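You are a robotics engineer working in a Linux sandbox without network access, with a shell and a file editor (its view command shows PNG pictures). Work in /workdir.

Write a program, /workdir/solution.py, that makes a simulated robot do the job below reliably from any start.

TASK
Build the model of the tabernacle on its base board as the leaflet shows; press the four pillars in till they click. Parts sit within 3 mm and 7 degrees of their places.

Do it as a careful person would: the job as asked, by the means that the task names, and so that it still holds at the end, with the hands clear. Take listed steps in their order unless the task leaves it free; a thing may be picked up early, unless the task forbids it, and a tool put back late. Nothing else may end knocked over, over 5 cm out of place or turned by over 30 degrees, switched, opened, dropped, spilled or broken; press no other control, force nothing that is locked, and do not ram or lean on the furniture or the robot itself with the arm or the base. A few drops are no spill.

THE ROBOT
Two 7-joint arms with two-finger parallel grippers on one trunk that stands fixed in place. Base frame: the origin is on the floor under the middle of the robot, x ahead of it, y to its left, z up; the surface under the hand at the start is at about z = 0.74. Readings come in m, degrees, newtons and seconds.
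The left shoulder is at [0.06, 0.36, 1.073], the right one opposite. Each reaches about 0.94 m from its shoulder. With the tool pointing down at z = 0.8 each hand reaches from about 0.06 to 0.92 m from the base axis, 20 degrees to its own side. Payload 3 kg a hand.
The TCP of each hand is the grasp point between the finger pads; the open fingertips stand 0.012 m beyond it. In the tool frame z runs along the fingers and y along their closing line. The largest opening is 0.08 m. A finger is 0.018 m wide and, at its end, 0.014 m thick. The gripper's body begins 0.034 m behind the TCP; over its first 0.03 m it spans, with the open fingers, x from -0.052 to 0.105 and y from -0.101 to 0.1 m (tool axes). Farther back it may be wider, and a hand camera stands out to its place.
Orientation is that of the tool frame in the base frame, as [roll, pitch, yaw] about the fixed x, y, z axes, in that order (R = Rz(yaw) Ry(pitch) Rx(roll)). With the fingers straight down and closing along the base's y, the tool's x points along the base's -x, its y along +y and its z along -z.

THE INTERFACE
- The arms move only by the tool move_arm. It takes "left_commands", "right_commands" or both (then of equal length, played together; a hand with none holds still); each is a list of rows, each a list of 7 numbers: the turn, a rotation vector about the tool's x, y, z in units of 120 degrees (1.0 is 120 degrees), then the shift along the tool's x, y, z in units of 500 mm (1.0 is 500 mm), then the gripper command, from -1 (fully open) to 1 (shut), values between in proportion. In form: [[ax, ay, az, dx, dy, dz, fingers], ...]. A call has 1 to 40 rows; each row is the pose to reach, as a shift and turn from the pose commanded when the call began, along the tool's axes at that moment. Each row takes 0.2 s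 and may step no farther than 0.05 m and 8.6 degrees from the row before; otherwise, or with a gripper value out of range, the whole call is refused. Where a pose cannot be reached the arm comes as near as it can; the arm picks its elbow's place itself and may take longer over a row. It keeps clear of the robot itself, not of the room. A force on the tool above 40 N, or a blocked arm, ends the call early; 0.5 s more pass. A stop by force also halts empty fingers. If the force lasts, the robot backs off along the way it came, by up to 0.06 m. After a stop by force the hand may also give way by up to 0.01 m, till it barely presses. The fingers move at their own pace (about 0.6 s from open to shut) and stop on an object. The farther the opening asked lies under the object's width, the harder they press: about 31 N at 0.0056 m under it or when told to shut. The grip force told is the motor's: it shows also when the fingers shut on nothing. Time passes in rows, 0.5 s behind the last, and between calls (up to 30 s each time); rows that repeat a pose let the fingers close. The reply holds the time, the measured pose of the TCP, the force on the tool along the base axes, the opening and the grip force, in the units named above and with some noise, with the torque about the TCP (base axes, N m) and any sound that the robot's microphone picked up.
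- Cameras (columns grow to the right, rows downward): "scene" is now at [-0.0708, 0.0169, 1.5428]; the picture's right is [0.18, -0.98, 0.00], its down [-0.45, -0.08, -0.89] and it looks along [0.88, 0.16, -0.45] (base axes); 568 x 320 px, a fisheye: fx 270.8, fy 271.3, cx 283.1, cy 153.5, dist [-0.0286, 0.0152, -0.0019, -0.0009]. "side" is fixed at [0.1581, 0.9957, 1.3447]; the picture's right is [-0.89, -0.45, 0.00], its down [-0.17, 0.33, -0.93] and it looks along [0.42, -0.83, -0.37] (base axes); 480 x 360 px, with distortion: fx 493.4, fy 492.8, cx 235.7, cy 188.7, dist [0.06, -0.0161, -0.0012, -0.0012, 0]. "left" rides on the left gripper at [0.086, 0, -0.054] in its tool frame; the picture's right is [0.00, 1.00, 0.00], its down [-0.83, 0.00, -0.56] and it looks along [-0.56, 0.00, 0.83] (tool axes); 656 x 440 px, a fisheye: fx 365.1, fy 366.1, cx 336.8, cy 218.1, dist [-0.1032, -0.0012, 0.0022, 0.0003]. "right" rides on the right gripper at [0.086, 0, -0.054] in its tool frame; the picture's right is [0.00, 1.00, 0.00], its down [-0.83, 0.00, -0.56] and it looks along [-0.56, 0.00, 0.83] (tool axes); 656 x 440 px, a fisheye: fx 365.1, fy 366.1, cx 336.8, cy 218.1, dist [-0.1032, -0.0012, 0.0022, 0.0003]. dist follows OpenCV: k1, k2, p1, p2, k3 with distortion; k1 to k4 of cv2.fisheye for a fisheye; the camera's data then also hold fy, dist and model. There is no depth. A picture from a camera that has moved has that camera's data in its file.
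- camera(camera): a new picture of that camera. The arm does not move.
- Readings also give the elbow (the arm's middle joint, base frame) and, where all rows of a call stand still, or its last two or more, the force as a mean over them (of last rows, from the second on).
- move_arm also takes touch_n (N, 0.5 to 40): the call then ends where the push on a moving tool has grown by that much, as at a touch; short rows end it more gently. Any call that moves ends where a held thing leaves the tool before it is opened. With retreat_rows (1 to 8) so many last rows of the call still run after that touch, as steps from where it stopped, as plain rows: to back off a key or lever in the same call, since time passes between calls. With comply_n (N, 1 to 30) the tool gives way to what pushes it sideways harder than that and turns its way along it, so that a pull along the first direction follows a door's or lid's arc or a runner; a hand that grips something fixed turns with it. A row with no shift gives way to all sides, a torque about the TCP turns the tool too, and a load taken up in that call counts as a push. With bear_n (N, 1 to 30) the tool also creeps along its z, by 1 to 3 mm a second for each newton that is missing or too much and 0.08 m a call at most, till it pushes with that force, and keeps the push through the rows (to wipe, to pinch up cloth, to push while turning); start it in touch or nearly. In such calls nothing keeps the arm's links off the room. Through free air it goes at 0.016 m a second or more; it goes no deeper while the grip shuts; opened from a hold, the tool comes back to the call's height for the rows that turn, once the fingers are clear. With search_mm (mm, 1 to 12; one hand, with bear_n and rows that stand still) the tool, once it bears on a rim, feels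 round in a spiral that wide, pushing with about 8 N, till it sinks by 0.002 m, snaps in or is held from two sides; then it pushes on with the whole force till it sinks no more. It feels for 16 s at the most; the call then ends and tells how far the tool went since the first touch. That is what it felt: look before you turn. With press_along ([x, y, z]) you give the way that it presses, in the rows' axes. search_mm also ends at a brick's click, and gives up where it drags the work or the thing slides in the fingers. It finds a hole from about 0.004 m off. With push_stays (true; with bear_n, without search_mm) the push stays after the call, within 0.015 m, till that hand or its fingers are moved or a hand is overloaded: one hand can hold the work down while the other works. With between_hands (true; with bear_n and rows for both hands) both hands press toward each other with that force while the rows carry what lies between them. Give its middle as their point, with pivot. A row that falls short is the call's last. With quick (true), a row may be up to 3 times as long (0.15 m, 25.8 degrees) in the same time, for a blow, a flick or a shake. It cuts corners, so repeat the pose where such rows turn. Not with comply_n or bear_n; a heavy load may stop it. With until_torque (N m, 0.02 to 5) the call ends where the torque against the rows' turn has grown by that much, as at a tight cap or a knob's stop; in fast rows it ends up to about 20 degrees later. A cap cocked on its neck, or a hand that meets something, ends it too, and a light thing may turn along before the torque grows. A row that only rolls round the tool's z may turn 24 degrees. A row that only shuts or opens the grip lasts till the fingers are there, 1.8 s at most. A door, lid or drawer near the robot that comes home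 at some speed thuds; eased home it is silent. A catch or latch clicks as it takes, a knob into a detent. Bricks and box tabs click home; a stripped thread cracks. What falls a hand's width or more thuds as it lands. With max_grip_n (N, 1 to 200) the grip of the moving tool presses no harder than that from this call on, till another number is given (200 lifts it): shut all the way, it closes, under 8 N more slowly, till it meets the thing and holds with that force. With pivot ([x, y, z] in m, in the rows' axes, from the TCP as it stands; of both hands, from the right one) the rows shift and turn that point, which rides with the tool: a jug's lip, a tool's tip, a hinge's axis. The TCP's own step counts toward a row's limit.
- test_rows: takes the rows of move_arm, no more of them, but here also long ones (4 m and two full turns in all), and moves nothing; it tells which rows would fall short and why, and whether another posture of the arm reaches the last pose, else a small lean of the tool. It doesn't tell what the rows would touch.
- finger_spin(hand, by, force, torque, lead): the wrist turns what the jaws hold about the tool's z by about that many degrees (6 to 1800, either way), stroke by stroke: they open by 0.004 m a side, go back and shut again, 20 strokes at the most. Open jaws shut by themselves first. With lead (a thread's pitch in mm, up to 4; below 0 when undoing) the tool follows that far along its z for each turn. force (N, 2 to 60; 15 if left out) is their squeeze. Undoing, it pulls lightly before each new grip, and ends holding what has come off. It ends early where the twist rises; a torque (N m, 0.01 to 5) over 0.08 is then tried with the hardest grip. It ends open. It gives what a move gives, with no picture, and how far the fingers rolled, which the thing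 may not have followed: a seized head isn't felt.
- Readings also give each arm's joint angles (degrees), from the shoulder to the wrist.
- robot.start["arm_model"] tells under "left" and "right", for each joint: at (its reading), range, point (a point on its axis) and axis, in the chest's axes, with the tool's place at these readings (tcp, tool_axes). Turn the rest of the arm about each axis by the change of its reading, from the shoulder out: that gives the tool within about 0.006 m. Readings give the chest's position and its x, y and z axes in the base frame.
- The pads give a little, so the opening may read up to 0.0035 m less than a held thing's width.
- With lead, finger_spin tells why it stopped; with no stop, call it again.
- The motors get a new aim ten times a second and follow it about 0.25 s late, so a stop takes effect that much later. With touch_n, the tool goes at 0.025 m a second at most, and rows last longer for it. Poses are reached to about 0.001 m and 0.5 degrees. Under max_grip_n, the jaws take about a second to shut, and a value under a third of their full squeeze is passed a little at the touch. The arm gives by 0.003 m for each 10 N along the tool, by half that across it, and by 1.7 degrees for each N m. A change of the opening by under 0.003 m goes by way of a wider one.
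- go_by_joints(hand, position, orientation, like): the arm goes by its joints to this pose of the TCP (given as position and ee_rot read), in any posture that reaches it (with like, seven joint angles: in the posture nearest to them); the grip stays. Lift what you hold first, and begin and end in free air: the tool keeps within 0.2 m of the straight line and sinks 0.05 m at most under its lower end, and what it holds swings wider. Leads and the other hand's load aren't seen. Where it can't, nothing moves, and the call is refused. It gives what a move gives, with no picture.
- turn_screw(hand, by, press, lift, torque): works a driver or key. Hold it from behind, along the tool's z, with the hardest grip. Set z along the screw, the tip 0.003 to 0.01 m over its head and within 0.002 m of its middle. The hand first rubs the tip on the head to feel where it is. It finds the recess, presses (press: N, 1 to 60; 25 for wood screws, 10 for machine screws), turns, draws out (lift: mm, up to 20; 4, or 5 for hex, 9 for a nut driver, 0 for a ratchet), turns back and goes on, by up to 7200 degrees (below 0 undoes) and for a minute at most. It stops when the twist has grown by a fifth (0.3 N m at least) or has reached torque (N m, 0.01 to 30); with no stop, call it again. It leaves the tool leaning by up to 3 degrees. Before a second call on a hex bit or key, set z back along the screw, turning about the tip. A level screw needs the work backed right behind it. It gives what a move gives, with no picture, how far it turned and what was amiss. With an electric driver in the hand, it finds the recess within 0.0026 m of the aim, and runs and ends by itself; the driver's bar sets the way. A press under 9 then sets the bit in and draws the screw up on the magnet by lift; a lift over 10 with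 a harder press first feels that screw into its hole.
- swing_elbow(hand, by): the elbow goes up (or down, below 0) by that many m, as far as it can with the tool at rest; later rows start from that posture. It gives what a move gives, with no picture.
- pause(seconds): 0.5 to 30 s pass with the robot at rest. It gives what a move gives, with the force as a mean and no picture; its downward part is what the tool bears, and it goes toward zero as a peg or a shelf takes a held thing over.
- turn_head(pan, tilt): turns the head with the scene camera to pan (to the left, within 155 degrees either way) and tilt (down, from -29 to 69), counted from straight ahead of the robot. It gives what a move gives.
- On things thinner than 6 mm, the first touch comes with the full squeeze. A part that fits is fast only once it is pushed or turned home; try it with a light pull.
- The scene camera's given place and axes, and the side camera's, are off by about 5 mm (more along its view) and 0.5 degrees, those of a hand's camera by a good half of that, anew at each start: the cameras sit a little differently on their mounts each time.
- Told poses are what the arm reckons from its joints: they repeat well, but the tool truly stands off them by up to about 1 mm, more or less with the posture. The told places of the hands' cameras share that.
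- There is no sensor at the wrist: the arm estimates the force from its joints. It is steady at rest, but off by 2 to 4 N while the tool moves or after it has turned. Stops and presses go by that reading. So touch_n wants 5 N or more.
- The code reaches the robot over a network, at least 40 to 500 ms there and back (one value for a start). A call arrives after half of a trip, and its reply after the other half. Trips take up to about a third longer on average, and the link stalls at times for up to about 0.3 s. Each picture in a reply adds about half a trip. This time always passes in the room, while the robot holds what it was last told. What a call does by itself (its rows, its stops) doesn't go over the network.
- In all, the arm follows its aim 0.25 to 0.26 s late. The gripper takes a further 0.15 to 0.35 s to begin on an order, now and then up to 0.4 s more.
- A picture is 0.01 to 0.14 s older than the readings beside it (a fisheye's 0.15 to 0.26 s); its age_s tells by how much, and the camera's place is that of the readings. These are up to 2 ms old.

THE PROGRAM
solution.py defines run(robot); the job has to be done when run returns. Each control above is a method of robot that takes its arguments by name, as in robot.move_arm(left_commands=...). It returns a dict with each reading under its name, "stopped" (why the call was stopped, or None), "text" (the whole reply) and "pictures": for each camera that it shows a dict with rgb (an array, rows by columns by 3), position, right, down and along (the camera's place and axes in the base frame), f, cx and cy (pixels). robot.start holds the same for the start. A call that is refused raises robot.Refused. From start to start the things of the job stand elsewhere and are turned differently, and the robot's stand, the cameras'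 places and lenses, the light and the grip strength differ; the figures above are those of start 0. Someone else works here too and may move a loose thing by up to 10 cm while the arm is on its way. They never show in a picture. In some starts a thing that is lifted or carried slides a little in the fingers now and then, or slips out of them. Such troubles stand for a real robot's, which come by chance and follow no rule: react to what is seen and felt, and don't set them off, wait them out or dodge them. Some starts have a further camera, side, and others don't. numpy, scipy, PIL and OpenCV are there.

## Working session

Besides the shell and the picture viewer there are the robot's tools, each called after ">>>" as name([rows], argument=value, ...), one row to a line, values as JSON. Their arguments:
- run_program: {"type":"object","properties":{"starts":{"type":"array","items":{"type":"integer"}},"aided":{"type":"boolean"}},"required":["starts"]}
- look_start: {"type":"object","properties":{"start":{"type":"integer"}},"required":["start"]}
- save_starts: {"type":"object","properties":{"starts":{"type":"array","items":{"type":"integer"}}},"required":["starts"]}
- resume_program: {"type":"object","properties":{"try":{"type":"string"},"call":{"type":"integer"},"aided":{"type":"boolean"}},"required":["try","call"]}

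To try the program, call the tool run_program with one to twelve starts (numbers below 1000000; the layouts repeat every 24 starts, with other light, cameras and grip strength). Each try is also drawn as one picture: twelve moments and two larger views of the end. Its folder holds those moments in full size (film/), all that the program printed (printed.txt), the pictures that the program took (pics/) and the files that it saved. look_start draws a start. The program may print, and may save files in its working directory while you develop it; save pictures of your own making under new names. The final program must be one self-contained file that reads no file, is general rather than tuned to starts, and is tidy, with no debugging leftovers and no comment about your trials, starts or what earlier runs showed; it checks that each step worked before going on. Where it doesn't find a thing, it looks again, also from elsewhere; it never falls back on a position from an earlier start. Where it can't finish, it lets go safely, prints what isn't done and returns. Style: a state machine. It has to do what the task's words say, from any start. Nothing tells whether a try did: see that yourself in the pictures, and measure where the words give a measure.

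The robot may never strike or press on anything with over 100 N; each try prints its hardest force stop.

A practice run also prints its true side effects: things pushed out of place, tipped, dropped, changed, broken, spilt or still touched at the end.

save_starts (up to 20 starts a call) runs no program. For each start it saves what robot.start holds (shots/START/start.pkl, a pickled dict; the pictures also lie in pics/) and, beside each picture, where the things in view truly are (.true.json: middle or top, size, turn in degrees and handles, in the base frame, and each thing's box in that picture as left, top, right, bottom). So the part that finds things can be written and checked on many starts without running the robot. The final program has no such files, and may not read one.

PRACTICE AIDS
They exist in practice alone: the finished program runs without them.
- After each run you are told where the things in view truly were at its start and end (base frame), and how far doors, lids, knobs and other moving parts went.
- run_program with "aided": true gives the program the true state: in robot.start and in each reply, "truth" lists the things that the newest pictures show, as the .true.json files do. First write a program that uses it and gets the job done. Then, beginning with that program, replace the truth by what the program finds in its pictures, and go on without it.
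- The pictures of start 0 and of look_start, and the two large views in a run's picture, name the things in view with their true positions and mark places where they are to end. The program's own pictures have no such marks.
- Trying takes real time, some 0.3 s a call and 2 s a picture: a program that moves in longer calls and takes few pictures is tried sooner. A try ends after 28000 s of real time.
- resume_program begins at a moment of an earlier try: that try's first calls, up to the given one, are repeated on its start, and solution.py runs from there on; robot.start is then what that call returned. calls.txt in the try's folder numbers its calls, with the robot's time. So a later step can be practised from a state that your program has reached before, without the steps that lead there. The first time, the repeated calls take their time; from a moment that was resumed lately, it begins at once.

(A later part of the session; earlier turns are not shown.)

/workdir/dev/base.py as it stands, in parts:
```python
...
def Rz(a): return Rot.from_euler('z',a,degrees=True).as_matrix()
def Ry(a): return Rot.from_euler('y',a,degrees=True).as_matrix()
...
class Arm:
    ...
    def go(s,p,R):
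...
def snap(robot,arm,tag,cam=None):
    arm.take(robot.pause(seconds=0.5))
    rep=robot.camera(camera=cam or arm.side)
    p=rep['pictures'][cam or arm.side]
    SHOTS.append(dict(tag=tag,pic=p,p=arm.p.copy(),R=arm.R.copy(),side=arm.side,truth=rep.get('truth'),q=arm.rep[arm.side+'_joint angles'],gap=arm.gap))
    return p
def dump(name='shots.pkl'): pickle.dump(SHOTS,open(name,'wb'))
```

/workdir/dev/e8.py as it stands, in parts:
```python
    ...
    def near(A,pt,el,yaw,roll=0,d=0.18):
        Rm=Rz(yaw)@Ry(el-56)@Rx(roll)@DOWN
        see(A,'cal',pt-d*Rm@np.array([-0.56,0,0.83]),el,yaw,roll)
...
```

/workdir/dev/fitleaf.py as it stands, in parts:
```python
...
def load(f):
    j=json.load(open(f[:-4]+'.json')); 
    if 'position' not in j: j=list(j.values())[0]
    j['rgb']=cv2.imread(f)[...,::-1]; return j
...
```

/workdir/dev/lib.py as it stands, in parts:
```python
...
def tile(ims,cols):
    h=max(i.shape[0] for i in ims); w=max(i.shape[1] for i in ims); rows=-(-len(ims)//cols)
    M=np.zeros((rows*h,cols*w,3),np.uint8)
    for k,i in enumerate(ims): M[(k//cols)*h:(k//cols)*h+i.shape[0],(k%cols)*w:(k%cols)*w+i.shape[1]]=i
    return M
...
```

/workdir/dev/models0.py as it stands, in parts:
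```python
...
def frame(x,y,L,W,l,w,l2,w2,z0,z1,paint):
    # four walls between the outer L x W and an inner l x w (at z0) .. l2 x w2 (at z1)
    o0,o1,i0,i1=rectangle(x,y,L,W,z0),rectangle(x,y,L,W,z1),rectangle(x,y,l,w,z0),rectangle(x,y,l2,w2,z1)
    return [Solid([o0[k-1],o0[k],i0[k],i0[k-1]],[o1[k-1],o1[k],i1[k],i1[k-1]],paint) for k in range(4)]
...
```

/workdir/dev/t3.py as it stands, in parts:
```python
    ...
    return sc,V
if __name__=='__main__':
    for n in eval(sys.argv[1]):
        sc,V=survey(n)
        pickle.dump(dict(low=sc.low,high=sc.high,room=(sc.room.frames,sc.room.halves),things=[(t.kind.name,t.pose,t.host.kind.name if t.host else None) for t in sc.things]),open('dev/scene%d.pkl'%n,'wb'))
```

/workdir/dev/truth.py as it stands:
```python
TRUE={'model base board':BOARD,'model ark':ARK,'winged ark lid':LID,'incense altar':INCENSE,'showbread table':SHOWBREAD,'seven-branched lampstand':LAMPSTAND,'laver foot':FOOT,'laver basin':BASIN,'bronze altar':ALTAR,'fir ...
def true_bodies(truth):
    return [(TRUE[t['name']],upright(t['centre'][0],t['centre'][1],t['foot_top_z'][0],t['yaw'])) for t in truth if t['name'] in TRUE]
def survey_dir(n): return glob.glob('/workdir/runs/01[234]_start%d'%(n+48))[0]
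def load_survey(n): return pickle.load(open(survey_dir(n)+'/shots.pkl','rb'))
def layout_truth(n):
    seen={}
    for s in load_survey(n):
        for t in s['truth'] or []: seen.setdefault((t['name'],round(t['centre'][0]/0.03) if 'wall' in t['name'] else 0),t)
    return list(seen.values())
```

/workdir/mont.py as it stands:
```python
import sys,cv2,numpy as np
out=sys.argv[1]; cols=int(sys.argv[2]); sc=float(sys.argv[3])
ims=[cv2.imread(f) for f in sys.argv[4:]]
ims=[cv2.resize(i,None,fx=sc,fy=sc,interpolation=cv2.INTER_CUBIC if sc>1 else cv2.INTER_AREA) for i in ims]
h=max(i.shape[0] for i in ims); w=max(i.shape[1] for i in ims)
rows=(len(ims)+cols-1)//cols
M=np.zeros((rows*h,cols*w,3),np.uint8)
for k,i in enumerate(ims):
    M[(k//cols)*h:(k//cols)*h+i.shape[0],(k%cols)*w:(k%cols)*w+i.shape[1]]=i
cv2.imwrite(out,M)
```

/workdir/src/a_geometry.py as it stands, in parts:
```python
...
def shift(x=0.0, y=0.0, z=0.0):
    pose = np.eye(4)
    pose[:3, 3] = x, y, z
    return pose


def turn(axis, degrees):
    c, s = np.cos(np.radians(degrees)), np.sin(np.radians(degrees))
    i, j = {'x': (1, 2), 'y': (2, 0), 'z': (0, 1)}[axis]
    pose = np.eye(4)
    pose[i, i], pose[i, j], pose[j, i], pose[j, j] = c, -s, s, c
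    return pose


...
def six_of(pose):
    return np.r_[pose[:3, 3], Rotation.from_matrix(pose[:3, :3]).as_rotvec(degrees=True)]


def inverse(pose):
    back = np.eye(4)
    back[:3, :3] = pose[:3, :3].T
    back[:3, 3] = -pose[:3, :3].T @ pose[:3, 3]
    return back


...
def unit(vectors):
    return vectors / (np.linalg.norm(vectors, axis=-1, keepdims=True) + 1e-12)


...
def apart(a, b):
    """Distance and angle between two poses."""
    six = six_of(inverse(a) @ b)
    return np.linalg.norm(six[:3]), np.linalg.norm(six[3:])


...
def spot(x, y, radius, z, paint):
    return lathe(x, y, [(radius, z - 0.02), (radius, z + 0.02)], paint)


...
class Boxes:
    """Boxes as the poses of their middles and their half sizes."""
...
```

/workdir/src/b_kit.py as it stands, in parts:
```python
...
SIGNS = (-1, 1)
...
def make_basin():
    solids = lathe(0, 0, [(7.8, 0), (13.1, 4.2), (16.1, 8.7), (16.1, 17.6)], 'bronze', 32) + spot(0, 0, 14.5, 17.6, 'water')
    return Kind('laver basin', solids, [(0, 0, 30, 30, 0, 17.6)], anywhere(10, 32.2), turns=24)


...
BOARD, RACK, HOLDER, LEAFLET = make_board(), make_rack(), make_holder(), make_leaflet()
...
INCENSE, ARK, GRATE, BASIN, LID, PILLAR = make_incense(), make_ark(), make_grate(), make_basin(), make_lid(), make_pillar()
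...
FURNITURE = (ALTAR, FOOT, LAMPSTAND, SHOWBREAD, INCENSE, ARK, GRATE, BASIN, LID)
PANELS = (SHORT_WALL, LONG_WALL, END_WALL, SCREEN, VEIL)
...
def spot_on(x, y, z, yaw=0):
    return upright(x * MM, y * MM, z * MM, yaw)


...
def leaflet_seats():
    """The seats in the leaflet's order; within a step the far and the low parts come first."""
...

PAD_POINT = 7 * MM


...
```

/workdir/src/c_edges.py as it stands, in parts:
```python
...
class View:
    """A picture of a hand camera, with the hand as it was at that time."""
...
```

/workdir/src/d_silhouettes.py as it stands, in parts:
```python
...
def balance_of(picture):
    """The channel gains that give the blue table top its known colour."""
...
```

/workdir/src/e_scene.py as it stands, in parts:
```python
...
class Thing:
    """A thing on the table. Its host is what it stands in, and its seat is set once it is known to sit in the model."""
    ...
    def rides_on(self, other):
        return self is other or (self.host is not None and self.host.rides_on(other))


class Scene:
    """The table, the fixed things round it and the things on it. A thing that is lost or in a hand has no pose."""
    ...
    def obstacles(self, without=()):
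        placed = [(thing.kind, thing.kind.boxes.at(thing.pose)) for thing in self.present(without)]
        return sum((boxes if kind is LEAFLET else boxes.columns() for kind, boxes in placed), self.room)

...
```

```bash
cd /workdir && python - <<'EOF'
s=open('src/b_kit.py').read()
s=s.replace("[(0, 0, 30, 30, 0, 17.6)], anywhere","[(0, 0, 32, 20, 0, 17.6), (0, 0, 20, 32, 0, 17.6)], anywhere")
s=s.replace('''PAD_POINT = 7 * MM
''','''PAD_POINT, FINGERTIP, WIDEST = 7 * MM, 12 * MM, 80 * MM
CAMERA_AT, CAMERA_SLANT = np.array([86, 0, -54]) * MM, 34
DOWN = turn('y', 180)
HAND = Boxes.of([(0, 0, 48, 208, -50, -34), (0, 0, 64, 208, -150, -50), (-39, 0, 26, 36, -82, -42), (92, 0, 42, 44, -90, -44),
                 (60, 0, 60, 44, -110, -80), (0, 0, 92, 92, -290, -150)])


def finger_boxes(gap):
    return Boxes.of([(0, side * (gap / MM + inner + outer) / 2, wide, outer - inner, z0, z1) for side in SIGNS
                     for wide, inner, outer, z0, z1 in ((18, 0, 14.5, -8, 12), (19, 3, 20, -15, -8), (21, 6, 26.5, -34, -15))])
''')
open('src/b_kit.py','w').write(s)
EOF
cat > src/f_arm.py <<'EOF'


# ---------------------------------------------------------------- the arms

class Kinematics:
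    """Where an arm's links are at given joint angles (in radians), and the angles that reach a pose."""

    SEEDS = np.radians([[swing, 35, twist - 0.8 * swing, 110, 0, 40, roll]
                        for swing in (-10, 15, 40, 60) for twist in (0, 20) for roll in (-160, -90, 0, 80)])
    RADII = np.array([65, 65, 70, 70, 70, 60, 60]) * MM

    def __init__(self, start, side):
        model, chest = start['arm_model'][side], np.array(start['chest position'])
        self.at, self.limits = np.radians(model['at']), np.radians(model['range']) + (0.06, -0.06)
        self.points, self.axes = np.array(model['point']) + chest, unit(np.array(model['axis']))
        self.crosses = [np.cross(np.eye(3), axis) for axis in self.axes]
        self.tool = shift(*model['tcp'] + chest)
        self.tool[:3, :3] = Rotation.from_matrix(np.transpose(model['tool_axes'])).as_matrix()
        self.inward = 1 if side == 'right' else -1

    def forward(self, joints):
        """For rows of joint angles: the tool's poses, and the joints' points and axes."""
        poses, points, axes = np.tile(np.eye(4), (len(joints), 1, 1)), [], []
        for point, axis, cross, angle in zip(self.points, self.axes, self.crosses, (joints - self.at).T[..., None, None]):
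            points.append(poses[:, :3, :3] @ point + poses[:, :3, 3])
            axes.append(poses[:, :3, :3] @ axis)
            poses[:, :3, :3] = poses[:, :3, :3] @ (np.eye(3) + np.sin(angle) * cross + (1 - np.cos(angle)) * (cross @ cross))
            poses[:, :3, 3] = points[-1] - poses[:, :3, :3] @ point
        return poses @ self.tool, np.stack(points, 1), np.stack(axes, 1)

    def solve(self, target, joints):
        """Those solutions for the pose that are found from these rows of joint angles."""
        for _ in range(30):
            poses, points, axes = self.forward(joints)
            twist = Rotation.from_matrix(target[:3, :3] @ poses[:, :3, :3].transpose(0, 2, 1)).as_rotvec()
            errors = np.c_[target[:3, 3] - poses[:, :3, 3], 0.3 * twist]
            reached = np.linalg.norm(errors, axis=1) < 0.3 * MM
            if reached.all():
                break
            slopes = np.concatenate([np.cross(axes, poses[:, None, :3, 3] - points), 0.3 * axes], 2)
            steps = (slopes @ np.linalg.solve(slopes.transpose(0, 2, 1) @ slopes + 2e-4 * np.eye(6), errors[..., None]))[..., 0]
            joints = np.clip(joints + steps / np.maximum(1, np.abs(steps).max(1, keepdims=True) / 0.4), *self.limits.T)
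        return joints[reached]

    def clearance(self, joints, obstacles):
        """For rows of joint angles, how far the links from the elbow to the wrist stay from the obstacles."""
        _, points, axes = self.forward(joints)
        elbow, wrist = points[:, 3], points[:, 4]
        balls = [elbow + 0.055 * axes[:, 3], elbow - 0.055 * axes[:, 3]] + [elbow + k * (wrist - elbow) for k in (0.25, 0.5, 0.75)]
        balls += [wrist, wrist + 0.15 * (elbow - wrist) + 0.075 * self.inward * axes[:, 5]]
        return (obstacles.distance(np.stack(balls, 1)) - self.RADII).min(1)

    def posture(self, target, obstacles, near=None):
        """A plain posture for the pose that keeps off the obstacles and the joints' limits, or None."""
        joints = self.solve(target, self.SEEDS if near is None else np.r_[self.SEEDS, near[None]])
        if not len(joints):
            return None
        room = self.clearance(joints, obstacles)
        slack = np.minimum(joints - self.limits[:, 0], self.limits[:, 1] - joints).min(1)
        cost = 0.3 * np.abs(joints[:, 4]) + 0.2 * np.abs(joints[:, 2]) + 15 * (0.08 - room).clip(0) + 3 * (0.15 - slack).clip(0)
        cost += 0 if near is None else 0.1 * np.abs(joints - near).sum(1)
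        best = np.argmin(cost + 100 * (room < 0.012))
        return joints[best] if room[best] >= 0.012 else None

    def stretch(self, tools):
        """About how far the wrist is from the shoulder at these tool poses; 0.719 m is the most there is."""
        along = tools[..., :3, 2]
        sight = tools[..., :3, 3] - 0.207 * along - self.points[0]
        ahead = np.sum(sight * along, -1)
        return np.hypot(ahead, np.sqrt(np.sum(sight ** 2, -1) - ahead ** 2) - 0.088)


class Dropped(Exception):
    """What the hand held has left it."""


class Blocked(Exception):
    """A move could not be made as planned."""


class Arm:
    """One arm with its hand and camera. While it holds a thing, width is that thing's width between the pads."""

    def __init__(self, robot, side):
        self.robot, self.side, self.kinematics = robot, side, Kinematics(robot.start, side)
        self.mount, self.balances = np.eye(4), []
        self.opening, self.width = WIDEST, None
        self.rest = shift(0.38, -0.40 * self.kinematics.inward, 1.07) @ DOWN
        self.read(robot.start)

    def read(self, reply):
        self.pose = shift(*reply[f'{self.side}_position'])
        self.pose[:3, :3] = Rotation.from_euler('xyz', reply[f'{self.side}_ee_rot'], degrees=True).as_matrix()
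        self.joints = np.radians(reply[f'{self.side}_joint angles'])
        self.gap, self.force = reply[f'{self.side}_finger_gap'], np.array(reply[f'{self.side}_ft_force'])
        self.stopped = reply.get('stopped')
        self.heard = ' '.join(line for line in reply.get('text', '').splitlines() if line.startswith('heard'))
        if self.width and ('left the tool' in (self.stopped or '') or self.gap < 0.3 * self.width):
            self.width = None
            raise Dropped

    def send(self, sixes, **options):
        rows = [[*map(float, six[3:] / 120), *map(float, six[:3] / 0.5), 1 - 2 * self.opening / WIDEST] for six in sixes]
        self.read(self.robot.move_arm(**{f'{self.side}_commands': rows}, **options))

    def step(self, target, speed=0.1, **options):
        """One straight move toward the pose, at a speed in m/s; says whether it ran to its end."""
        six = six_of(inverse(self.pose) @ target)
        count = int(min(38, max(np.linalg.norm(six[:3]) / (0.2 * speed), np.linalg.norm(six[3:]) / 5))) + 1
        self.send([six * min(1, row / count) for row in range(1, count + 2)], **options)
        return not self.stopped

    def move(self, target, speed=0.1, within=2 * MM):
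        """Goes straight to the pose, and corrects till the readings are that near to it."""
        for _ in range(4):
            if not self.step(target, speed):
                raise Blocked(self.stopped)
            distance, angle = apart(self.pose, target)
            if max(distance, angle * MM) < within:
                return
        if distance > 3 * MM:
            raise Blocked('the pose is out of reach')

    def feel(self, target, force=7.0):
        """Goes straight toward the pose till it is there or something is firmly in the way; tells how far short it is."""
        for _ in range(8):
            before = self.pose
            if self.step(target, 0.025, touch_n=force) or apart(before, self.pose)[0] < 0.5 * MM:
                break
        return apart(self.pose, target)[0]

    def swing(self, target, joints):
        angles = Rotation.from_matrix(target[:3, :3]).as_euler('xyz', degrees=True)
        try:
            self.read(self.robot.go_by_joints(hand=self.side, position=target[:3, 3].tolist(), orientation=angles.tolist(),
                                              like=np.degrees(joints).tolist()))
        except self.robot.Refused as refusal:
            raise Blocked(str(refusal))
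        if self.stopped:
            raise Blocked(self.stopped)

    def open(self, gap):
        self.opening, self.width = min(gap, WIDEST), None
        self.send([np.zeros(6)] * 3)

    def shut(self, width):
        """Closes on a thing, and says whether one of about this width is held."""
        self.opening = 0.0
        self.send([np.zeros(6)] * 4)
        self.width = width if -2.5 * MM < self.gap - width < 2 * MM else None
        return self.width is not None

    def look(self):
        self.read(self.robot.pause(seconds=0.5))
        picture = self.robot.camera(camera=self.side)['pictures'][self.side]
        gains = balance_of(picture) if len(self.balances) < 5 else None
        self.balances += [] if gains is None else [gains]
        return View(picture, self.pose, self.gap, self.mount, np.median(self.balances or [np.ones(3)], 0))
EOF
cat > src/g_planner.py <<'EOF'


# ---------------------------------------------------------------- choosing grips and ways

RELEASE = 8 * MM


@functools.lru_cache(maxsize=None)
def grips_of(kind):
    """The tool's poses in a kind's frame that hold it and otherwise keep off it, with the widths there."""
    poses, widths = [], []
    for point, direction, width in kind.grips:
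        centre = spot_on(*point, direction - 90)
        orbit = np.array([centre @ turn('y', tilt) @ DOWN @ turn('z', flip) @ shift(z=-PAD_POINT)
                          for tilt in np.arange(0, 360, 7.5) for flip in (0, 180)])
        free = HAND.clearance(orbit, kind.boxes) > 3 * MM
        free &= finger_boxes(width * MM + RELEASE).clearance(orbit, kind.boxes) > 0.3 * MM
        poses += list(orbit[free])
        widths += [width * MM] * free.sum()
    return np.array(poses), np.array(widths)


def crowding(clearance, least, ample):
    """A cost that grows as a clearance (in m) falls from ample to least (in mm), and is endless below that."""
    return np.where(clearance < least * MM, np.inf, ((ample - clearance / MM) / (ample - least)).clip(0) ** 2)


def hand_cost(tools, gaps, obstacles):
    """How cramped the hand is at each pose, with the fingers at each gap."""
    rows = np.c_[tools.reshape(-1, 16), gaps].round(5)
    _, first, back = np.unique(rows, axis=0, return_index=True, return_inverse=True)
    tools, gaps = tools[first], gaps[first]
    cost = 3 * crowding(HAND.clearance(tools, obstacles), 3, 16)
    for gap in np.unique(gaps[np.isfinite(cost)]):
        some = np.isfinite(cost) & (gaps == gap)
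        cost[some] += 1.5 * crowding(finger_boxes(gap).clearance(tools[some], obstacles), 1, 6)
    return cost[back.ravel()]


def reach_cost(arm, tools):
    """How awkward each pose is for the arm."""
    slant = np.degrees(np.arccos(np.clip(-tools[..., 2, 2], -1, 1)))
    return 2 * crowding(0.719 - arm.kinematics.stretch(tools), 6, 50) + np.where(slant > 80, np.inf, (slant / 30) ** 2)


class Move:
    """How an arm takes a thing: the tool's pose in the thing's frame, the width there, the opening, and the goal's index."""

    def __init__(self, arm, thing, grip, width, opening, goal, cost):
        self.arm, self.thing, self.grip, self.width, self.opening, self.goal, self.cost = arm, thing, grip, width, opening, goal, cost


def plan_move(arms, thing, goals, obstacles, later_obstacles=None):
    """The best way for one of the arms to bring the thing from where it is to one of the goal poses, or None."""
    later_obstacles = later_obstacles or obstacles
    grips, widths = grips_of(thing.kind)
    picks, places = thing.pose @ grips, np.array(goals)[:, None] @ grips
    costs = np.array([reach_cost(arm, picks) + reach_cost(arm, places) for arm in arms])
    some = np.isfinite(costs).any((0, 1))
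    if not some.any():
        return None
    openings = np.minimum(widths + np.array([[22], [14], [8]]) * MM, WIDEST)
    entries = np.full(openings.shape, np.inf)
    entries[:, some] = [hand_cost(picks[some], gaps[some], obstacles) + extra for gaps, extra in zip(openings, (0, 0.3, 1))]
    costs += entries.min(0)
    some = np.isfinite(costs).any(0)
    if not some.any():
        return None
    costs[:, some] += hand_cost(places[some], np.broadcast_to(widths + RELEASE, some.shape)[some], later_obstacles)
    costs += 0.15 * (3 - np.einsum('nij,gnij->gn', picks[:, :3, :3], places[..., :3, :3])) / 4
    known = {}

    def reachable(arm, tool, boxes):
        key = (arm, tool.round(4).tobytes())
        if key not in known:
            known[key] = arm.kinematics.posture(tool, boxes) is not None
        return known[key]

    for index in np.argsort(costs, axis=None):
        side, goal, grip = np.unravel_index(index, costs.shape)
        if np.isinf(costs.flat[index]) or len(known) > 60:
            return None
        if reachable(arms[side], places[goal, grip], later_obstacles) and reachable(arms[side], picks[grip], obstacles):
            return Move(arms[side], thing, grips[grip], widths[grip], openings[entries[:, grip].argmin(), grip], goal,
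                        costs.flat[index])
    return None


def plan_way(arm, target, obstacles, load=None):
    """The lowest clear way to the target, as the poses and postures between which the joints turn evenly, or None.

    The load is the boxes of what the hand holds, in the tool's frame.
    """
    kinematics, hand = arm.kinematics, HAND + finger_boxes(max(arm.gap, arm.opening))
    hand = hand + load if load else hand
    end = kinematics.posture(target, obstacles, arm.joints)
    if end is None:
        return None
    ends = np.array([arm.pose, target])
    needed = min(0.012, hand.clearance(ends, obstacles).min() - MM)

    def clear(a, b):
        joints = a + np.linspace(0, 1, 6 + int(np.abs(b - a).max() / 0.04))[:, None] * (b - a)
        tools = kinematics.forward(joints)[0]
        places, line = tools[:, :3, 3], unit(tools[-1, :3, 3] - tools[0, :3, 3])
        bulge = np.linalg.norm((places - places[0]) - np.outer((places - places[0]) @ line, line), axis=1).max()
        return (bulge < 0.15 and places[:, 2].min() > places[[0, -1], 2].min() - 0.04
                and hand.clearance(tools, obstacles).min() > max(needed, 1e-4)
                and kinematics.clearance(joints, obstacles).min() > 0.008)

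    for inset, rise in itertools.product((0, 0.06, 0.14), (0, 0.025, 0.05, 0.08, 0.12, 0.17, 0.23)):
        height, branches = ends[:, 2, 3].min() + rise, []
        for pose, joints in ((arm.pose, arm.joints), (target, end)):
            raised = shift(z=max(0, height - pose[2, 3])) @ pose
            drawn_in = shift(*inset * unit(np.array([0.5, -0.15, pose[2, 3]]) - pose[:3, 3])) @ raised
            branches.append([(pose, joints)])
            for via in (raised, drawn_in):
                if branches[-1] and apart(via, branches[-1][-1][0])[0] > 5 * MM:
                    found = kinematics.solve(via, branches[-1][-1][1][None])
                    branches[-1] = branches[-1] + [(via, found[0])] if len(found) else []
        way = branches[0] + branches[1][::-1]
        if all(branches) and all(clear(a[1], b[1]) for a, b in zip(way, way[1:])):
            return way[1:]
    return None
EOF
cat > dev/dry.py <<'EOF'
import sys; sys.path.insert(0,'dev')
from lib import *
KINDS={k.name:k for k in (BOARD,RACK,HOLDER,LEAFLET,PILLAR)+FURNITURE+PANELS}
class FakeRobot:
    def __init__(s,n): s.start=pickle.load(open('shots/%d/start.pkl'%n,'rb'))
def load_scene(n):
    d=pickle.load(open('dev/scene%d.pkl'%n,'rb')); sc=Scene(); sc.low,sc.high=d['low'],d['high']; sc.room=Boxes(*d['room'])
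    for k,p,h in d['things']: sc.things.append(Thing(KINDS[k],p,sc.one(KINDS[h]) if h else None))
    r=FakeRobot(n); return sc,[Arm(r,'right'),Arm(r,'left')]
def slant(T): return np.degrees(np.arccos(-T[2,2].clip(-1,1)))
if __name__=='__main__':
  for n in eval(sys.argv[1]):
    sc,arms=load_scene(n); out='%2d'%n; t0=time.time(); slid=False
    for seat in leaflet_seats():
        if seat.step==4 and not slid:
            slid=True; b=sc.one(BOARD); r=sc.one(RACK)
            mine=[t for t in sc.things if t.rides_on(b)]
            obs=Boxes.of([]); obs=sum((t.kind.boxes.at(t.pose) for t in sc.things if t not in mine),obs)
            d=max(d for d in np.arange(0,0.0421,0.003) if d==0 or BOARD.boxes.clearance(shift(-d)@b.pose,obs)[0]>0.004)
            sc.move(b,shift(-d)@b.pose); out+=' [b%.0f'%(d*1e3)
            d=max(0,r.pose[0,3]-max(0.635,sc.low[0]+0.075)); sc.move(r,r.pose@shift(-d)); out+=' r%.0f]'%(d*1e3)
        host=sc.one(seat.host); goals=[host.pose@seat.spot@turn('z',360*k/seat.kind.turns) for k in range(seat.kind.turns)]
        ms=[plan_move(arms,t,goals,sc.obstacles([t])) for t in sc.all(seat.kind) if t.seat is None]
        ms=[m for m in ms if m]
        if ms:
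            m=min(ms,key=lambda m:m.cost); t=m.thing; out+=' %s%.0f/%.1f'%(m.arm.side[0],slant(t.pose@m.grip),m.cost)
        else: t=[t for t in sc.all(seat.kind) if t.seat is None][0]; out+=' NO:'+seat.kind.name[:9].replace(' ','_')
        t.pose,t.host,t.seat=goals[0],host,seat
    print(out,'%.0fs'%(time.time()-t0),flush=True)
EOF
export OMP_NUM_THREADS=1 OPENBLAS_NUM_THREADS=1; (python dev/dry.py "range(0,12)" > /tmp/a.txt 2>&1 &  python dev/dry.py "range(12,24)" > /tmp/b.txt 2>&1; wait); cat /tmp/a.txt /tmp/b.txt
```

```text
 0 r0/0.3 NO:laver_foo NO:showbread r0/0.1 l0/0.6 r0/0.0 r0/4.2 r0/0.1 NO:ark_lid [b42 r169] r8/0.7 r0/0.0 r0/0.0 r0/0.0 l8/0.9 r0/0.7 l0/0.8 l0/0.7 l0/0.5 l22/3.6 l0/0.1 2s
 1 r0/0.0 r0/1.3 r0/0.5 r0/0.0 r15/3.1 r0/0.0 r0/0.7 r15/2.4 NO:ark_lid [b33 r136] r8/0.7 r0/0.0 r0/0.0 r0/0.0 r7/1.1 r0/0.7 l0/0.7 l0/0.7 r7/1.4 r22/4.0 l7/0.4 2s
 2 r0/0.0 r0/2.2 r8/0.8 r8/0.2 r8/1.4 r8/0.2 NO:fire_grat r15/1.6 r8/1.0 [b24 r113] r15/0.8 r8/0.1 r0/0.0 r0/0.0 r15/3.8 r0/1.3 r7/0.9 r0/0.7 r0/0.6 r23/4.9 r15/1.0 2s
 3 r8/0.2 r0/1.3 r8/1.1 r15/0.5 l22/3.3 r0/0.1 NO:fire_grat NO:laver_bas r22/3.3 [b42 r132] r15/0.9 r0/0.1 r0/0.0 r0/0.0 l23/3.7 r7/1.5 l0/0.8 l0/0.7 l8/1.3 NO:red_scree l8/0.4 2s
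 4 r0/0.3 r0/3.3 r0/1.2 r0/0.0 r8/2.4 NO:lampstand r0/1.0 r15/2.2 r8/1.1 [b42 r75] r8/0.7 r0/0.0 r0/0.0 r0/0.0 r0/0.9 r0/0.7 r0/0.7 l0/0.7 r7/1.0 r22/4.7 l7/0.2 2s
 5 r0/0.0 NO:laver_foo r0/0.1 r0/0.1 r0/0.0 r23/1.6 NO:fire_grat r8/4.1 r0/0.1 [b42 r36] r8/0.7 r0/0.0 r0/0.0 r0/0.0 r0/0.7 r0/0.5 r0/0.7 r0/0.7 r0/0.0 r15/2.6 r7/0.2 2s
 6 r0/0.2 r0/1.1 r0/0.1 r0/0.0 l0/0.3 r0/0.0 r0/0.7 NO:laver_bas NO:ark_lid [b42 r115] r8/0.7 r0/0.0 r0/0.0 r0/0.0 l7/0.8 r0/0.7 l0/0.7 l0/0.7 l0/0.5 l22/3.4 l0/0.1 2s
 7 NO:bronze_al NO:laver_foo r0/0.1 r0/0.0 r0/0.0 r0/0.0 r0/2.5 NO:laver_bas NO:ark_lid [b42 r109] r8/0.7 r0/0.0 r0/0.1 r0/0.0 r0/0.7 r0/0.7 r0/0.7 l0/0.7 r0/0.5 r15/3.6 r8/0.4 2s
 8 NO:bronze_al r0/1.4 r0/1.4 r0/0.0 r8/0.3 NO:lampstand r0/0.6 r0/0.1 NO:ark_lid [b42 r58] r7/0.7 r0/0.0 r0/0.0 r0/0.0 r8/1.0 r0/0.7 r0/0.1 l0/0.0 r0/0.7 r23/3.6 l8/0.2 2s
 9 NO:bronze_al r0/1.1 r0/0.1 r0/0.0 r8/0.2 r0/0.0 NO:fire_grat r0/0.1 r0/1.6 [b42 r167] r8/0.7 r0/0.0 r0/0.0 r0/0.0 r0/0.9 r0/0.7 r0/0.7 l0/0.7 r0/0.8 r22/4.1 l7/0.2 2s
10 r0/1.4 r0/1.1 NO:showbread r8/0.1 r0/0.1 r0/0.0 NO:fire_grat r22/4.1 r0/0.1 [b42 r143] r8/0.7 r0/0.0 r0/0.0 r0/0.0 r0/0.7 r0/0.7 r0/0.7 l0/0.7 r8/0.9 r23/3.7 l8/0.2 2s
11 r8/0.1 r0/1.6 r0/0.1 r0/0.0 l0/0.2 r0/0.0 r0/0.7 NO:laver_bas NO:ark_lid [b42 r97] r8/0.7 r0/0.0 r0/0.0 r0/0.0 l0/0.8 r0/0.7 l0/0.7 l0/0.7 l0/0.5 l23/3.1 l0/0.1 2s
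12 r0/0.0 r0/2.2 r0/0.1 r0/0.0 NO:ark r8/0.2 r8/2.6 r0/0.4 r0/1.1 [b42 r118] r8/0.7 r0/0.0 r0/0.0 r0/0.0 l0/0.7 r0/0.7 r0/0.7 l0/0.7 l0/0.5 l22/4.4 l0/0.1 2s
13 r0/0.0 r0/1.2 NO:showbread r0/0.0 r8/0.3 r37/5.6 NO:fire_grat r0/0.1 r8/0.5 [b42 r115] r7/0.7 r0/0.0 r8/0.1 r0/0.0 r7/1.0 r0/0.7 l0/0.7 l0/0.7 r7/0.9 NO:red_scree l8/0.2 2s
14 NO:bronze_al r0/1.1 r0/0.1 r0/0.0 r8/0.2 NO:lampstand r0/0.7 r0/0.1 r8/1.9 [b42 r157] r7/0.7 r0/0.0 r8/0.7 r0/0.0 r8/1.0 r0/0.7 r0/0.7 l0/0.7 r8/1.2 r23/4.9 l8/0.3 2s
15 r0/0.1 r0/2.5 r0/0.1 r0/0.0 r8/0.9 r0/0.0 r0/0.7 r0/0.1 r0/1.1 [b42 r72] r8/0.7 r0/0.0 r0/0.0 r0/0.0 r0/0.9 r0/0.7 r0/0.7 l0/0.7 r0/0.6 r23/3.6 l8/0.4 2s
16 r8/0.7 NO:laver_foo r0/0.1 r0/0.0 NO:ark r0/0.0 r0/0.6 NO:laver_bas r0/1.1 [b42 r38] r7/0.7 r0/0.0 r0/0.0 r0/0.0 r0/0.7 r0/0.5 r0/0.7 l0/0.7 r0/0.0 r23/3.5 l8/0.3 2s
17 r0/0.0 r0/1.1 r23/7.1 r0/0.0 r0/0.1 NO:lampstand r0/0.7 r0/0.1 r8/0.6 [b42 r165] r8/0.7 r0/0.0 r0/0.0 r0/0.0 r0/0.7 r0/0.7 r0/0.7 l0/0.7 l0/0.6 l23/4.9 l0/0.1 2s
18 r8/3.1 NO:laver_foo r0/0.1 r0/0.0 r0/0.2 r23/2.6 r0/3.4 r8/0.4 NO:ark_lid [b42 r32] r8/0.7 r0/0.0 r0/0.0 r0/0.0 r0/0.8 r0/0.7 r0/0.7 l0/0.7 l7/0.8 NO:red_scree l7/0.2 2s
19 NO:bronze_al NO:laver_foo r0/0.1 r0/0.0 r8/0.2 r0/0.1 NO:fire_grat r0/0.1 r8/0.4 [b42 r53] r7/0.7 r0/0.0 r0/0.0 r0/0.0 r0/0.9 r0/0.7 r0/0.7 l0/0.7 r8/1.1 NO:red_scree l7/0.2 2s
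20 NO:bronze_al r0/1.0 NO:showbread r0/0.0 r0/0.0 r15/0.5 NO:fire_grat r0/0.1 r8/1.1 [b42 r55] r7/0.7 r0/0.0 r7/0.7 r0/0.0 r0/0.7 r0/0.7 r0/0.7 l0/0.7 l0/0.5 l22/3.9 l0/0.1 2s
21 r0/0.0 r0/1.1 r0/0.1 r0/0.0 NO:ark r8/2.0 NO:fire_grat NO:laver_bas r8/1.1 [b42 r104] r8/0.7 r0/0.0 r0/0.0 r0/0.0 r8/1.0 r0/0.7 r0/0.7 l0/0.7 r8/0.9 r23/3.8 l8/0.5 2s
22 r8/0.2 r0/1.1 NO:showbread r8/0.1 r0/0.0 r0/0.0 r0/0.7 r8/0.6 NO:ark_lid [b42 r78] r8/0.7 r0/0.0 r0/0.0 r0/0.0 r0/0.7 r0/0.7 r0/0.7 l0/0.7 r0/0.8 NO:red_scree l8/0.2 2s
23 r0/0.0 r0/1.1 r8/0.6 r8/0.2 r15/1.0 NO:lampstand r8/4.7 r15/2.1 NO:ark_lid [b42 r120] r8/0.8 r0/0.0 r0/0.0 r0/0.0 r7/2.7 r0/1.0 r7/0.9 l8/0.8 r7/1.3 NO:red_scree r22/1.5 2s
```

```bash
cd /workdir && cat > dev/dry2.py <<'EOF'
import sys; sys.path.insert(0,'dev')
from dry import *
for n in range(24):
    sc,arms=load_scene(n)
    for seat in leaflet_seats()[:9]:
        host=sc.one(seat.host); goals=[host.pose@seat.spot@turn('z',360*k/seat.kind.turns) for k in range(seat.kind.turns)]
        t=sc.one(seat.kind); obs=sc.obstacles([t])
        if not plan_move(arms,t,goals,obs):
            pick=plan_move(arms,t,[t.pose],obs); g=Thing(t.kind,goals[0]); place=plan_move(arms,g,goals[:1],obs)
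            s='%2d %-16s %s wall %.0f holder %.0f pick %s place %s'%(n,t.kind.name,t.pose[:2,3],(t.pose[1,3]-sc.low[1])*1e3,np.linalg.norm(t.pose[:2,3]-sc.one(HOLDER).pose[:2,3])*1e3,'%.1f'%pick.cost if pick else None,'%.1f'%place.cost if place else None)
            if not pick:
                for name,wo in (('holder',[x for x in sc.things if x.rides_on(sc.one(HOLDER))]),('rack',[x for x in sc.things if x.rides_on(sc.one(RACK))]),('leaf',[sc.one(LEAFLET)]),('small',[x for x in sc.things if x.kind in FURNITURE])):
                    if plan_move(arms,t,[t.pose],sc.obstacles([t]+wo)): s+=' -'+name
                room=sc.room; sc.room=Boxes(room.frames[:2],room.halves[:2])
                if plan_move(arms,t,[t.pose],sc.obstacles([t])): s+=' -room'
                sc.room=room
            print(s)
        t.pose,t.host,t.seat=goals[0],host,seat
EOF
python dev/dry2.py
```

```text
 0 laver foot       [0.927 0.255] wall 797 holder 706 pick None place 2.0 -rack
 0 showbread table  [ 0.64  -0.458] wall 84 holder 94 pick 4.2 place 0.2
 0 ark lid          [ 0.691 -0.369] wall 173 holder 89 pick 2.0 place 2.7
 1 ark lid          [ 0.628 -0.22 ] wall 367 holder 108 pick None place 0.4 -holder
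 2 fire grate       [ 0.678 -0.534] wall 101 holder 119 pick 0.1 place 1.4
 3 fire grate       [ 0.743 -0.436] wall 94 holder 111 pick 2.8 place 1.3
 3 laver basin      [ 0.678 -0.484] wall 46 holder 112 pick None place 0.0 -holder -room
 4 lampstand        [ 0.706 -0.428] wall 165 holder 100 pick None place 0.0 -holder -room
 5 laver foot       [0.666 0.146] wall 790 holder 633 pick None place 2.0 -rack -room
 5 fire grate       [ 0.584 -0.606] wall 38 holder 125 pick None place 1.3 -room
 6 laver basin      [ 0.932 -0.442] wall 100 holder 321 pick None place 0.0
 6 ark lid          [ 0.63  -0.493] wall 49 holder 115 pick None place 1.5 -room
 7 bronze altar     [ 0.792 -0.568] wall 67 holder 123 pick None place 0.0 -holder -room
 7 laver foot       [ 0.704 -0.002] wall 633 holder 501 pick 6.0 place 2.4
 7 laver basin      [ 0.703 -0.587] wall 48 holder 85 pick None place 0.0 -holder -room
 7 ark lid          [ 0.785 -0.426] wall 209 holder 124 pick None place 0.3 -leaf
 8 bronze altar     [ 0.664 -0.515] wall 75 holder 106 pick None place 0.0 -holder -room
 8 lampstand        [ 0.567 -0.406] wall 184 holder 67 pick 12.6 place 0.0
 8 ark lid          [ 0.89  -0.457] wall 133 holder 260 pick None place 2.1
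 9 bronze altar     [ 0.668 -0.53 ] wall 60 holder 129 pick None place 0.0 -holder -room
 9 fire grate       [ 0.85  -0.528] wall 62 holder 265 pick 8.5 place 1.3
10 showbread table  [ 0.774 -0.421] wall 172 holder 87 pick 4.2 place 0.2
10 fire grate       [ 0.727 -0.529] wall 64 holder 104 pick 3.6 place 1.3
11 laver basin      [ 0.878 -0.462] wall 80 holder 273 pick None place 0.0 -leaf -room
11 ark lid          [ 0.702 -0.463] wall 79 holder 120 pick None place 0.2 -room
12 ark              [0.568 0.086] wall 625 holder 405 pick 0.0 place 0.9
13 showbread table  [ 0.671 -0.541] wall 49 holder 81 pick None place 0.2 -holder -room
13 fire grate       [ 0.885 -0.451] wall 139 holder 230 pick 5.0 place 1.3
14 bronze altar     [ 0.878 -0.5  ] wall 87 holder 195 pick None place 0.0 -room
14 lampstand        [ 0.747 -0.392] wall 195 holder 104 pick None place 0.0 -holder
16 laver foot       [0.836 0.177] wall 767 holder 659 pick 2.9 place 2.1
16 ark              [ 0.596 -0.022] wall 568 holder 422 pick 1.1 place 0.8
16 laver basin      [ 0.905 -0.476] wall 114 holder 292 pick None place 0.0 -leaf -room
17 lampstand        [ 0.572 -0.516] wall 74 holder 82 pick None place 0.0 -room
18 laver foot       [0.633 0.209] wall 802 holder 656 pick None place 2.2 -rack -room
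18 ark lid          [ 0.63  -0.531] wall 62 holder 98 pick None place 0.3 -room
19 bronze altar     [ 0.918 -0.475] wall 115 holder 298 pick None place 0.0 -leaf
19 laver foot       [0.862 0.121] wall 711 holder 622 pick None place 2.1 -rack
19 fire grate       [ 0.589 -0.553] wall 37 holder 106 pick None place 1.3 -room
20 bronze altar     [ 0.848 -0.534] wall 53 holder 197 pick None place 0.0 -small -room
20 showbread table  [ 0.572 -0.557] wall 30 holder 116 pick None place 0.2 -room
20 fire grate       [ 0.785 -0.504] wall 83 holder 129 pick 5.4 place 1.3
21 ark              [ 0.63  -0.315] wall 275 holder 102 pick 0.0 place 1.1
21 fire grate       [ 0.891 -0.482] wall 108 holder 306 pick None place 1.3 -leaf -room
21 laver basin      [ 0.613 -0.523] wall 67 holder 114 pick None place 0.0 -holder -room
22 showbread table  [ 0.577 -0.51 ] wall 80 holder 94 pick None place 0.2 -holder -room
22 ark lid          [ 0.654 -0.528] wall 62 holder 116 pick None place 1.0 -holder -room
23 lampstand        [ 0.735 -0.505] wall 85 holder 124 pick None place 0.0 -room
23 ark lid          [ 0.862 -0.501] wall 89 holder 233 pick None place 1.1
```

```bash
cd /workdir && cat > dev/e9.py <<'EOF'
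def run(robot):
    R=Arm(robot,'right'); L=Arm(robot,'left')
    L.go([0.42,0.45,1.05],DOWN)
    for pan,tilt in ((-45,35),(-80,35)):
        robot.turn_head(pan=pan,tilt=tilt); robot.pause(seconds=0.5); robot.camera(camera='scene')
    for x,z in ((0.75,0.90),(0.6,0.90),(0.48,0.92),(0.40,0.95)):
        Rm=Rz(-90)@Ry(-55)@Rz(180)@DOWN
        if R.go([x,-0.42,z+0.04],Rm) is None: continue
        R.move([x,-0.47,z],g=1.0,hold=3)
        for k in range(4):
            p0=R.p.copy(); R.move([x,-0.72,z],touch_n=7,step=0.01)
            if np.linalg.norm(R.p-p0)<0.001: break
        print('touch',R.p,'tip y',R.p[1]-0.012*np.sin(np.radians(55))-0.009*np.cos(np.radians(55)),R.rep['right_elbow'])
        R.move(R.p+[0,0.015,0]); snap(robot,R,'wall'); R.move([x,-0.42,z+0.04])
    dump()
EOF
cat dev/base.py dev/e9.py > solution.py
```

```text
(no output)
```

>>> run_program(starts=[0], aided=true)

```text
start 0: the program ran to its end; ended at 52 s after 39 calls; force stops 0; side effects: none; picture: runs/015_start0/film.png
truly, at the start (base frame, m): model base board middle [0.755, -0.108, 0.755], turned -90.0 degrees; model ark middle [0.616, 0.153, 0.752], turned 39.0 degrees; winged ark lid middle [0.691, -0.37, 0.753], turned 150.0 degrees; incense altar middle [0.599, -0.239, 0.757], turned 27.0 degrees; showbread table middle [0.639, -0.458, 0.756], turned 73.0 degrees; seven-branched lampstand middle [0.576, -0.084, 0.764], turned -27.0 degrees; laver foot middle [0.928, 0.254, 0.753], turned 10.0 degrees; laver basin middle [0.763, -0.443, 0.749], turned -139.0 degrees; bronze altar middle [0.63, -0.169, 0.757], turned -167.0 degrees; fire grate middle [0.842, -0.477, 0.754], turned 120.0 degrees; end wall panel middle [0.771, 0.156, 0.783],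 turned -91.0 degrees; short wall panel middle [0.701, 0.157, 0.783], turned -91.0 degrees; short wall panel middle [0.806, 0.155, 0.783], turned -91.0 degrees; long wall panel middle [0.736, 0.156, 0.783], turned -91.0 degrees; long wall panel middle [0.841, 0.154, 0.783], turned -91.0 degrees; purple veil panel middle [0.876, 0.154, 0.78], turned -91.0 degrees
truly, at the end (base frame, m): model base board middle [0.755, -0.108, 0.755], turned -90.0 degrees; model ark middle [0.616, 0.153, 0.752], turned 39.0 degrees; winged ark lid middle [0.691, -0.37, 0.753], turned 150.0 degrees; incense altar middle [0.599, -0.239, 0.757], turned 27.0 degrees; showbread table middle [0.639, -0.458, 0.756], turned 73.0 degrees; seven-branched lampstand middle [0.576, -0.084, 0.764], turned -27.0 degrees; laver foot middle [0.928, 0.254, 0.753], turned 10.0 degrees; laver basin middle [0.763, -0.443, 0.749], turned -139.0 degrees; bronze altar middle [0.63, -0.169, 0.757], turned -167.0 degrees; fire grate middle [0.842, -0.477, 0.754], turned 120.0 degrees; end wall panel middle [0.771, 0.156, 0.783], turned -91.0 degrees; short wall panel middle [0.701, 0.157, 0.783], turned -91.0 degrees; short wall panel middle [0.806, 0.155, 0.783], turned -91.0 degrees; long wall panel middle [0.736, 0.156, 0.783], turned -91.0 degrees; long wall panel middle [0.841, 0.154, 0.783], turned -91.0 degrees; purple veil panel middle [0.876, 0.154, 0.78], turned -91.0 degrees
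stopped stopped in row 8 (right hand): the force on the tool changed by as much as was asked; the commanded pose now lies on the row's line, as far along as the tool got
stopped stopped in row 2 (right hand): the force on the tool changed by as much as was asked; the commanded pose now lies on the row's line, as far along as the tool got
touch [ 0.75   -0.5346  0.9008] tip y -0.5495920124586272 [0.3349, -0.364, 1.25]
stopped stopped in row 8 (right hand): the force on the tool changed by as much as was asked; the commanded pose now lies on the row's line, as far along as the tool got
stopped stopped in row 2 (right hand): the force on the tool changed by as much as was asked; the commanded pose now lies on the row's line, as far along as the tool got
touch [ 0.6002 -0.5346  0.9001] tip y -0.5495920124586272 [0.2529, -0.363, 1.3361]
stopped stopped in row 8 (right hand): the force on the tool changed by as much as was asked; the commanded pose now lies on the row's line, as far along as the tool got
stopped stopped in row 1 (right hand): the force on the tool changed by as much as was asked; the commanded pose now lies on the row's line, as far along as the tool got
touch [ 0.4798 -0.5348  0.9201] tip y -0.5497920124586273 [0.1612, -0.3691, 1.3831]
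stopped stopped in row 8 (right hand): the force on the tool changed by as much as was asked; the commanded pose now lies on the row's line, as far along as the tool got
stopped stopped in row 1 (right hand): the force on the tool changed by as much as was asked; the commanded pose now lies on the row's line, as far along as the tool got
touch [ 0.3997 -0.5349  0.9504] tip y -0.5498920124586273 [0.0652, -0.373, 1.3991]
```

```bash
cd /workdir && ls runs/015_start0/pics; python mont.py v/a.png 2 1.3 $(ls runs/015_start0/pics/*scene*.png | tail -2) $(ls runs/015_start0/pics/*right*.png | tail -4 | head -1) $(ls runs/015_start0/pics/*right*.png | tail -1)
```

```text
000_left.json
000_left.png
000_right.json
000_right.png
000_scene.json
000_scene.png
000_side.json
000_side.png
004_scene.json
004_scene.png
007_scene.json
007_scene.png
015_right.json
015_right.png
025_right.json
025_right.png
035_right.json
035_right.png
045_right.json
045_right.png
```

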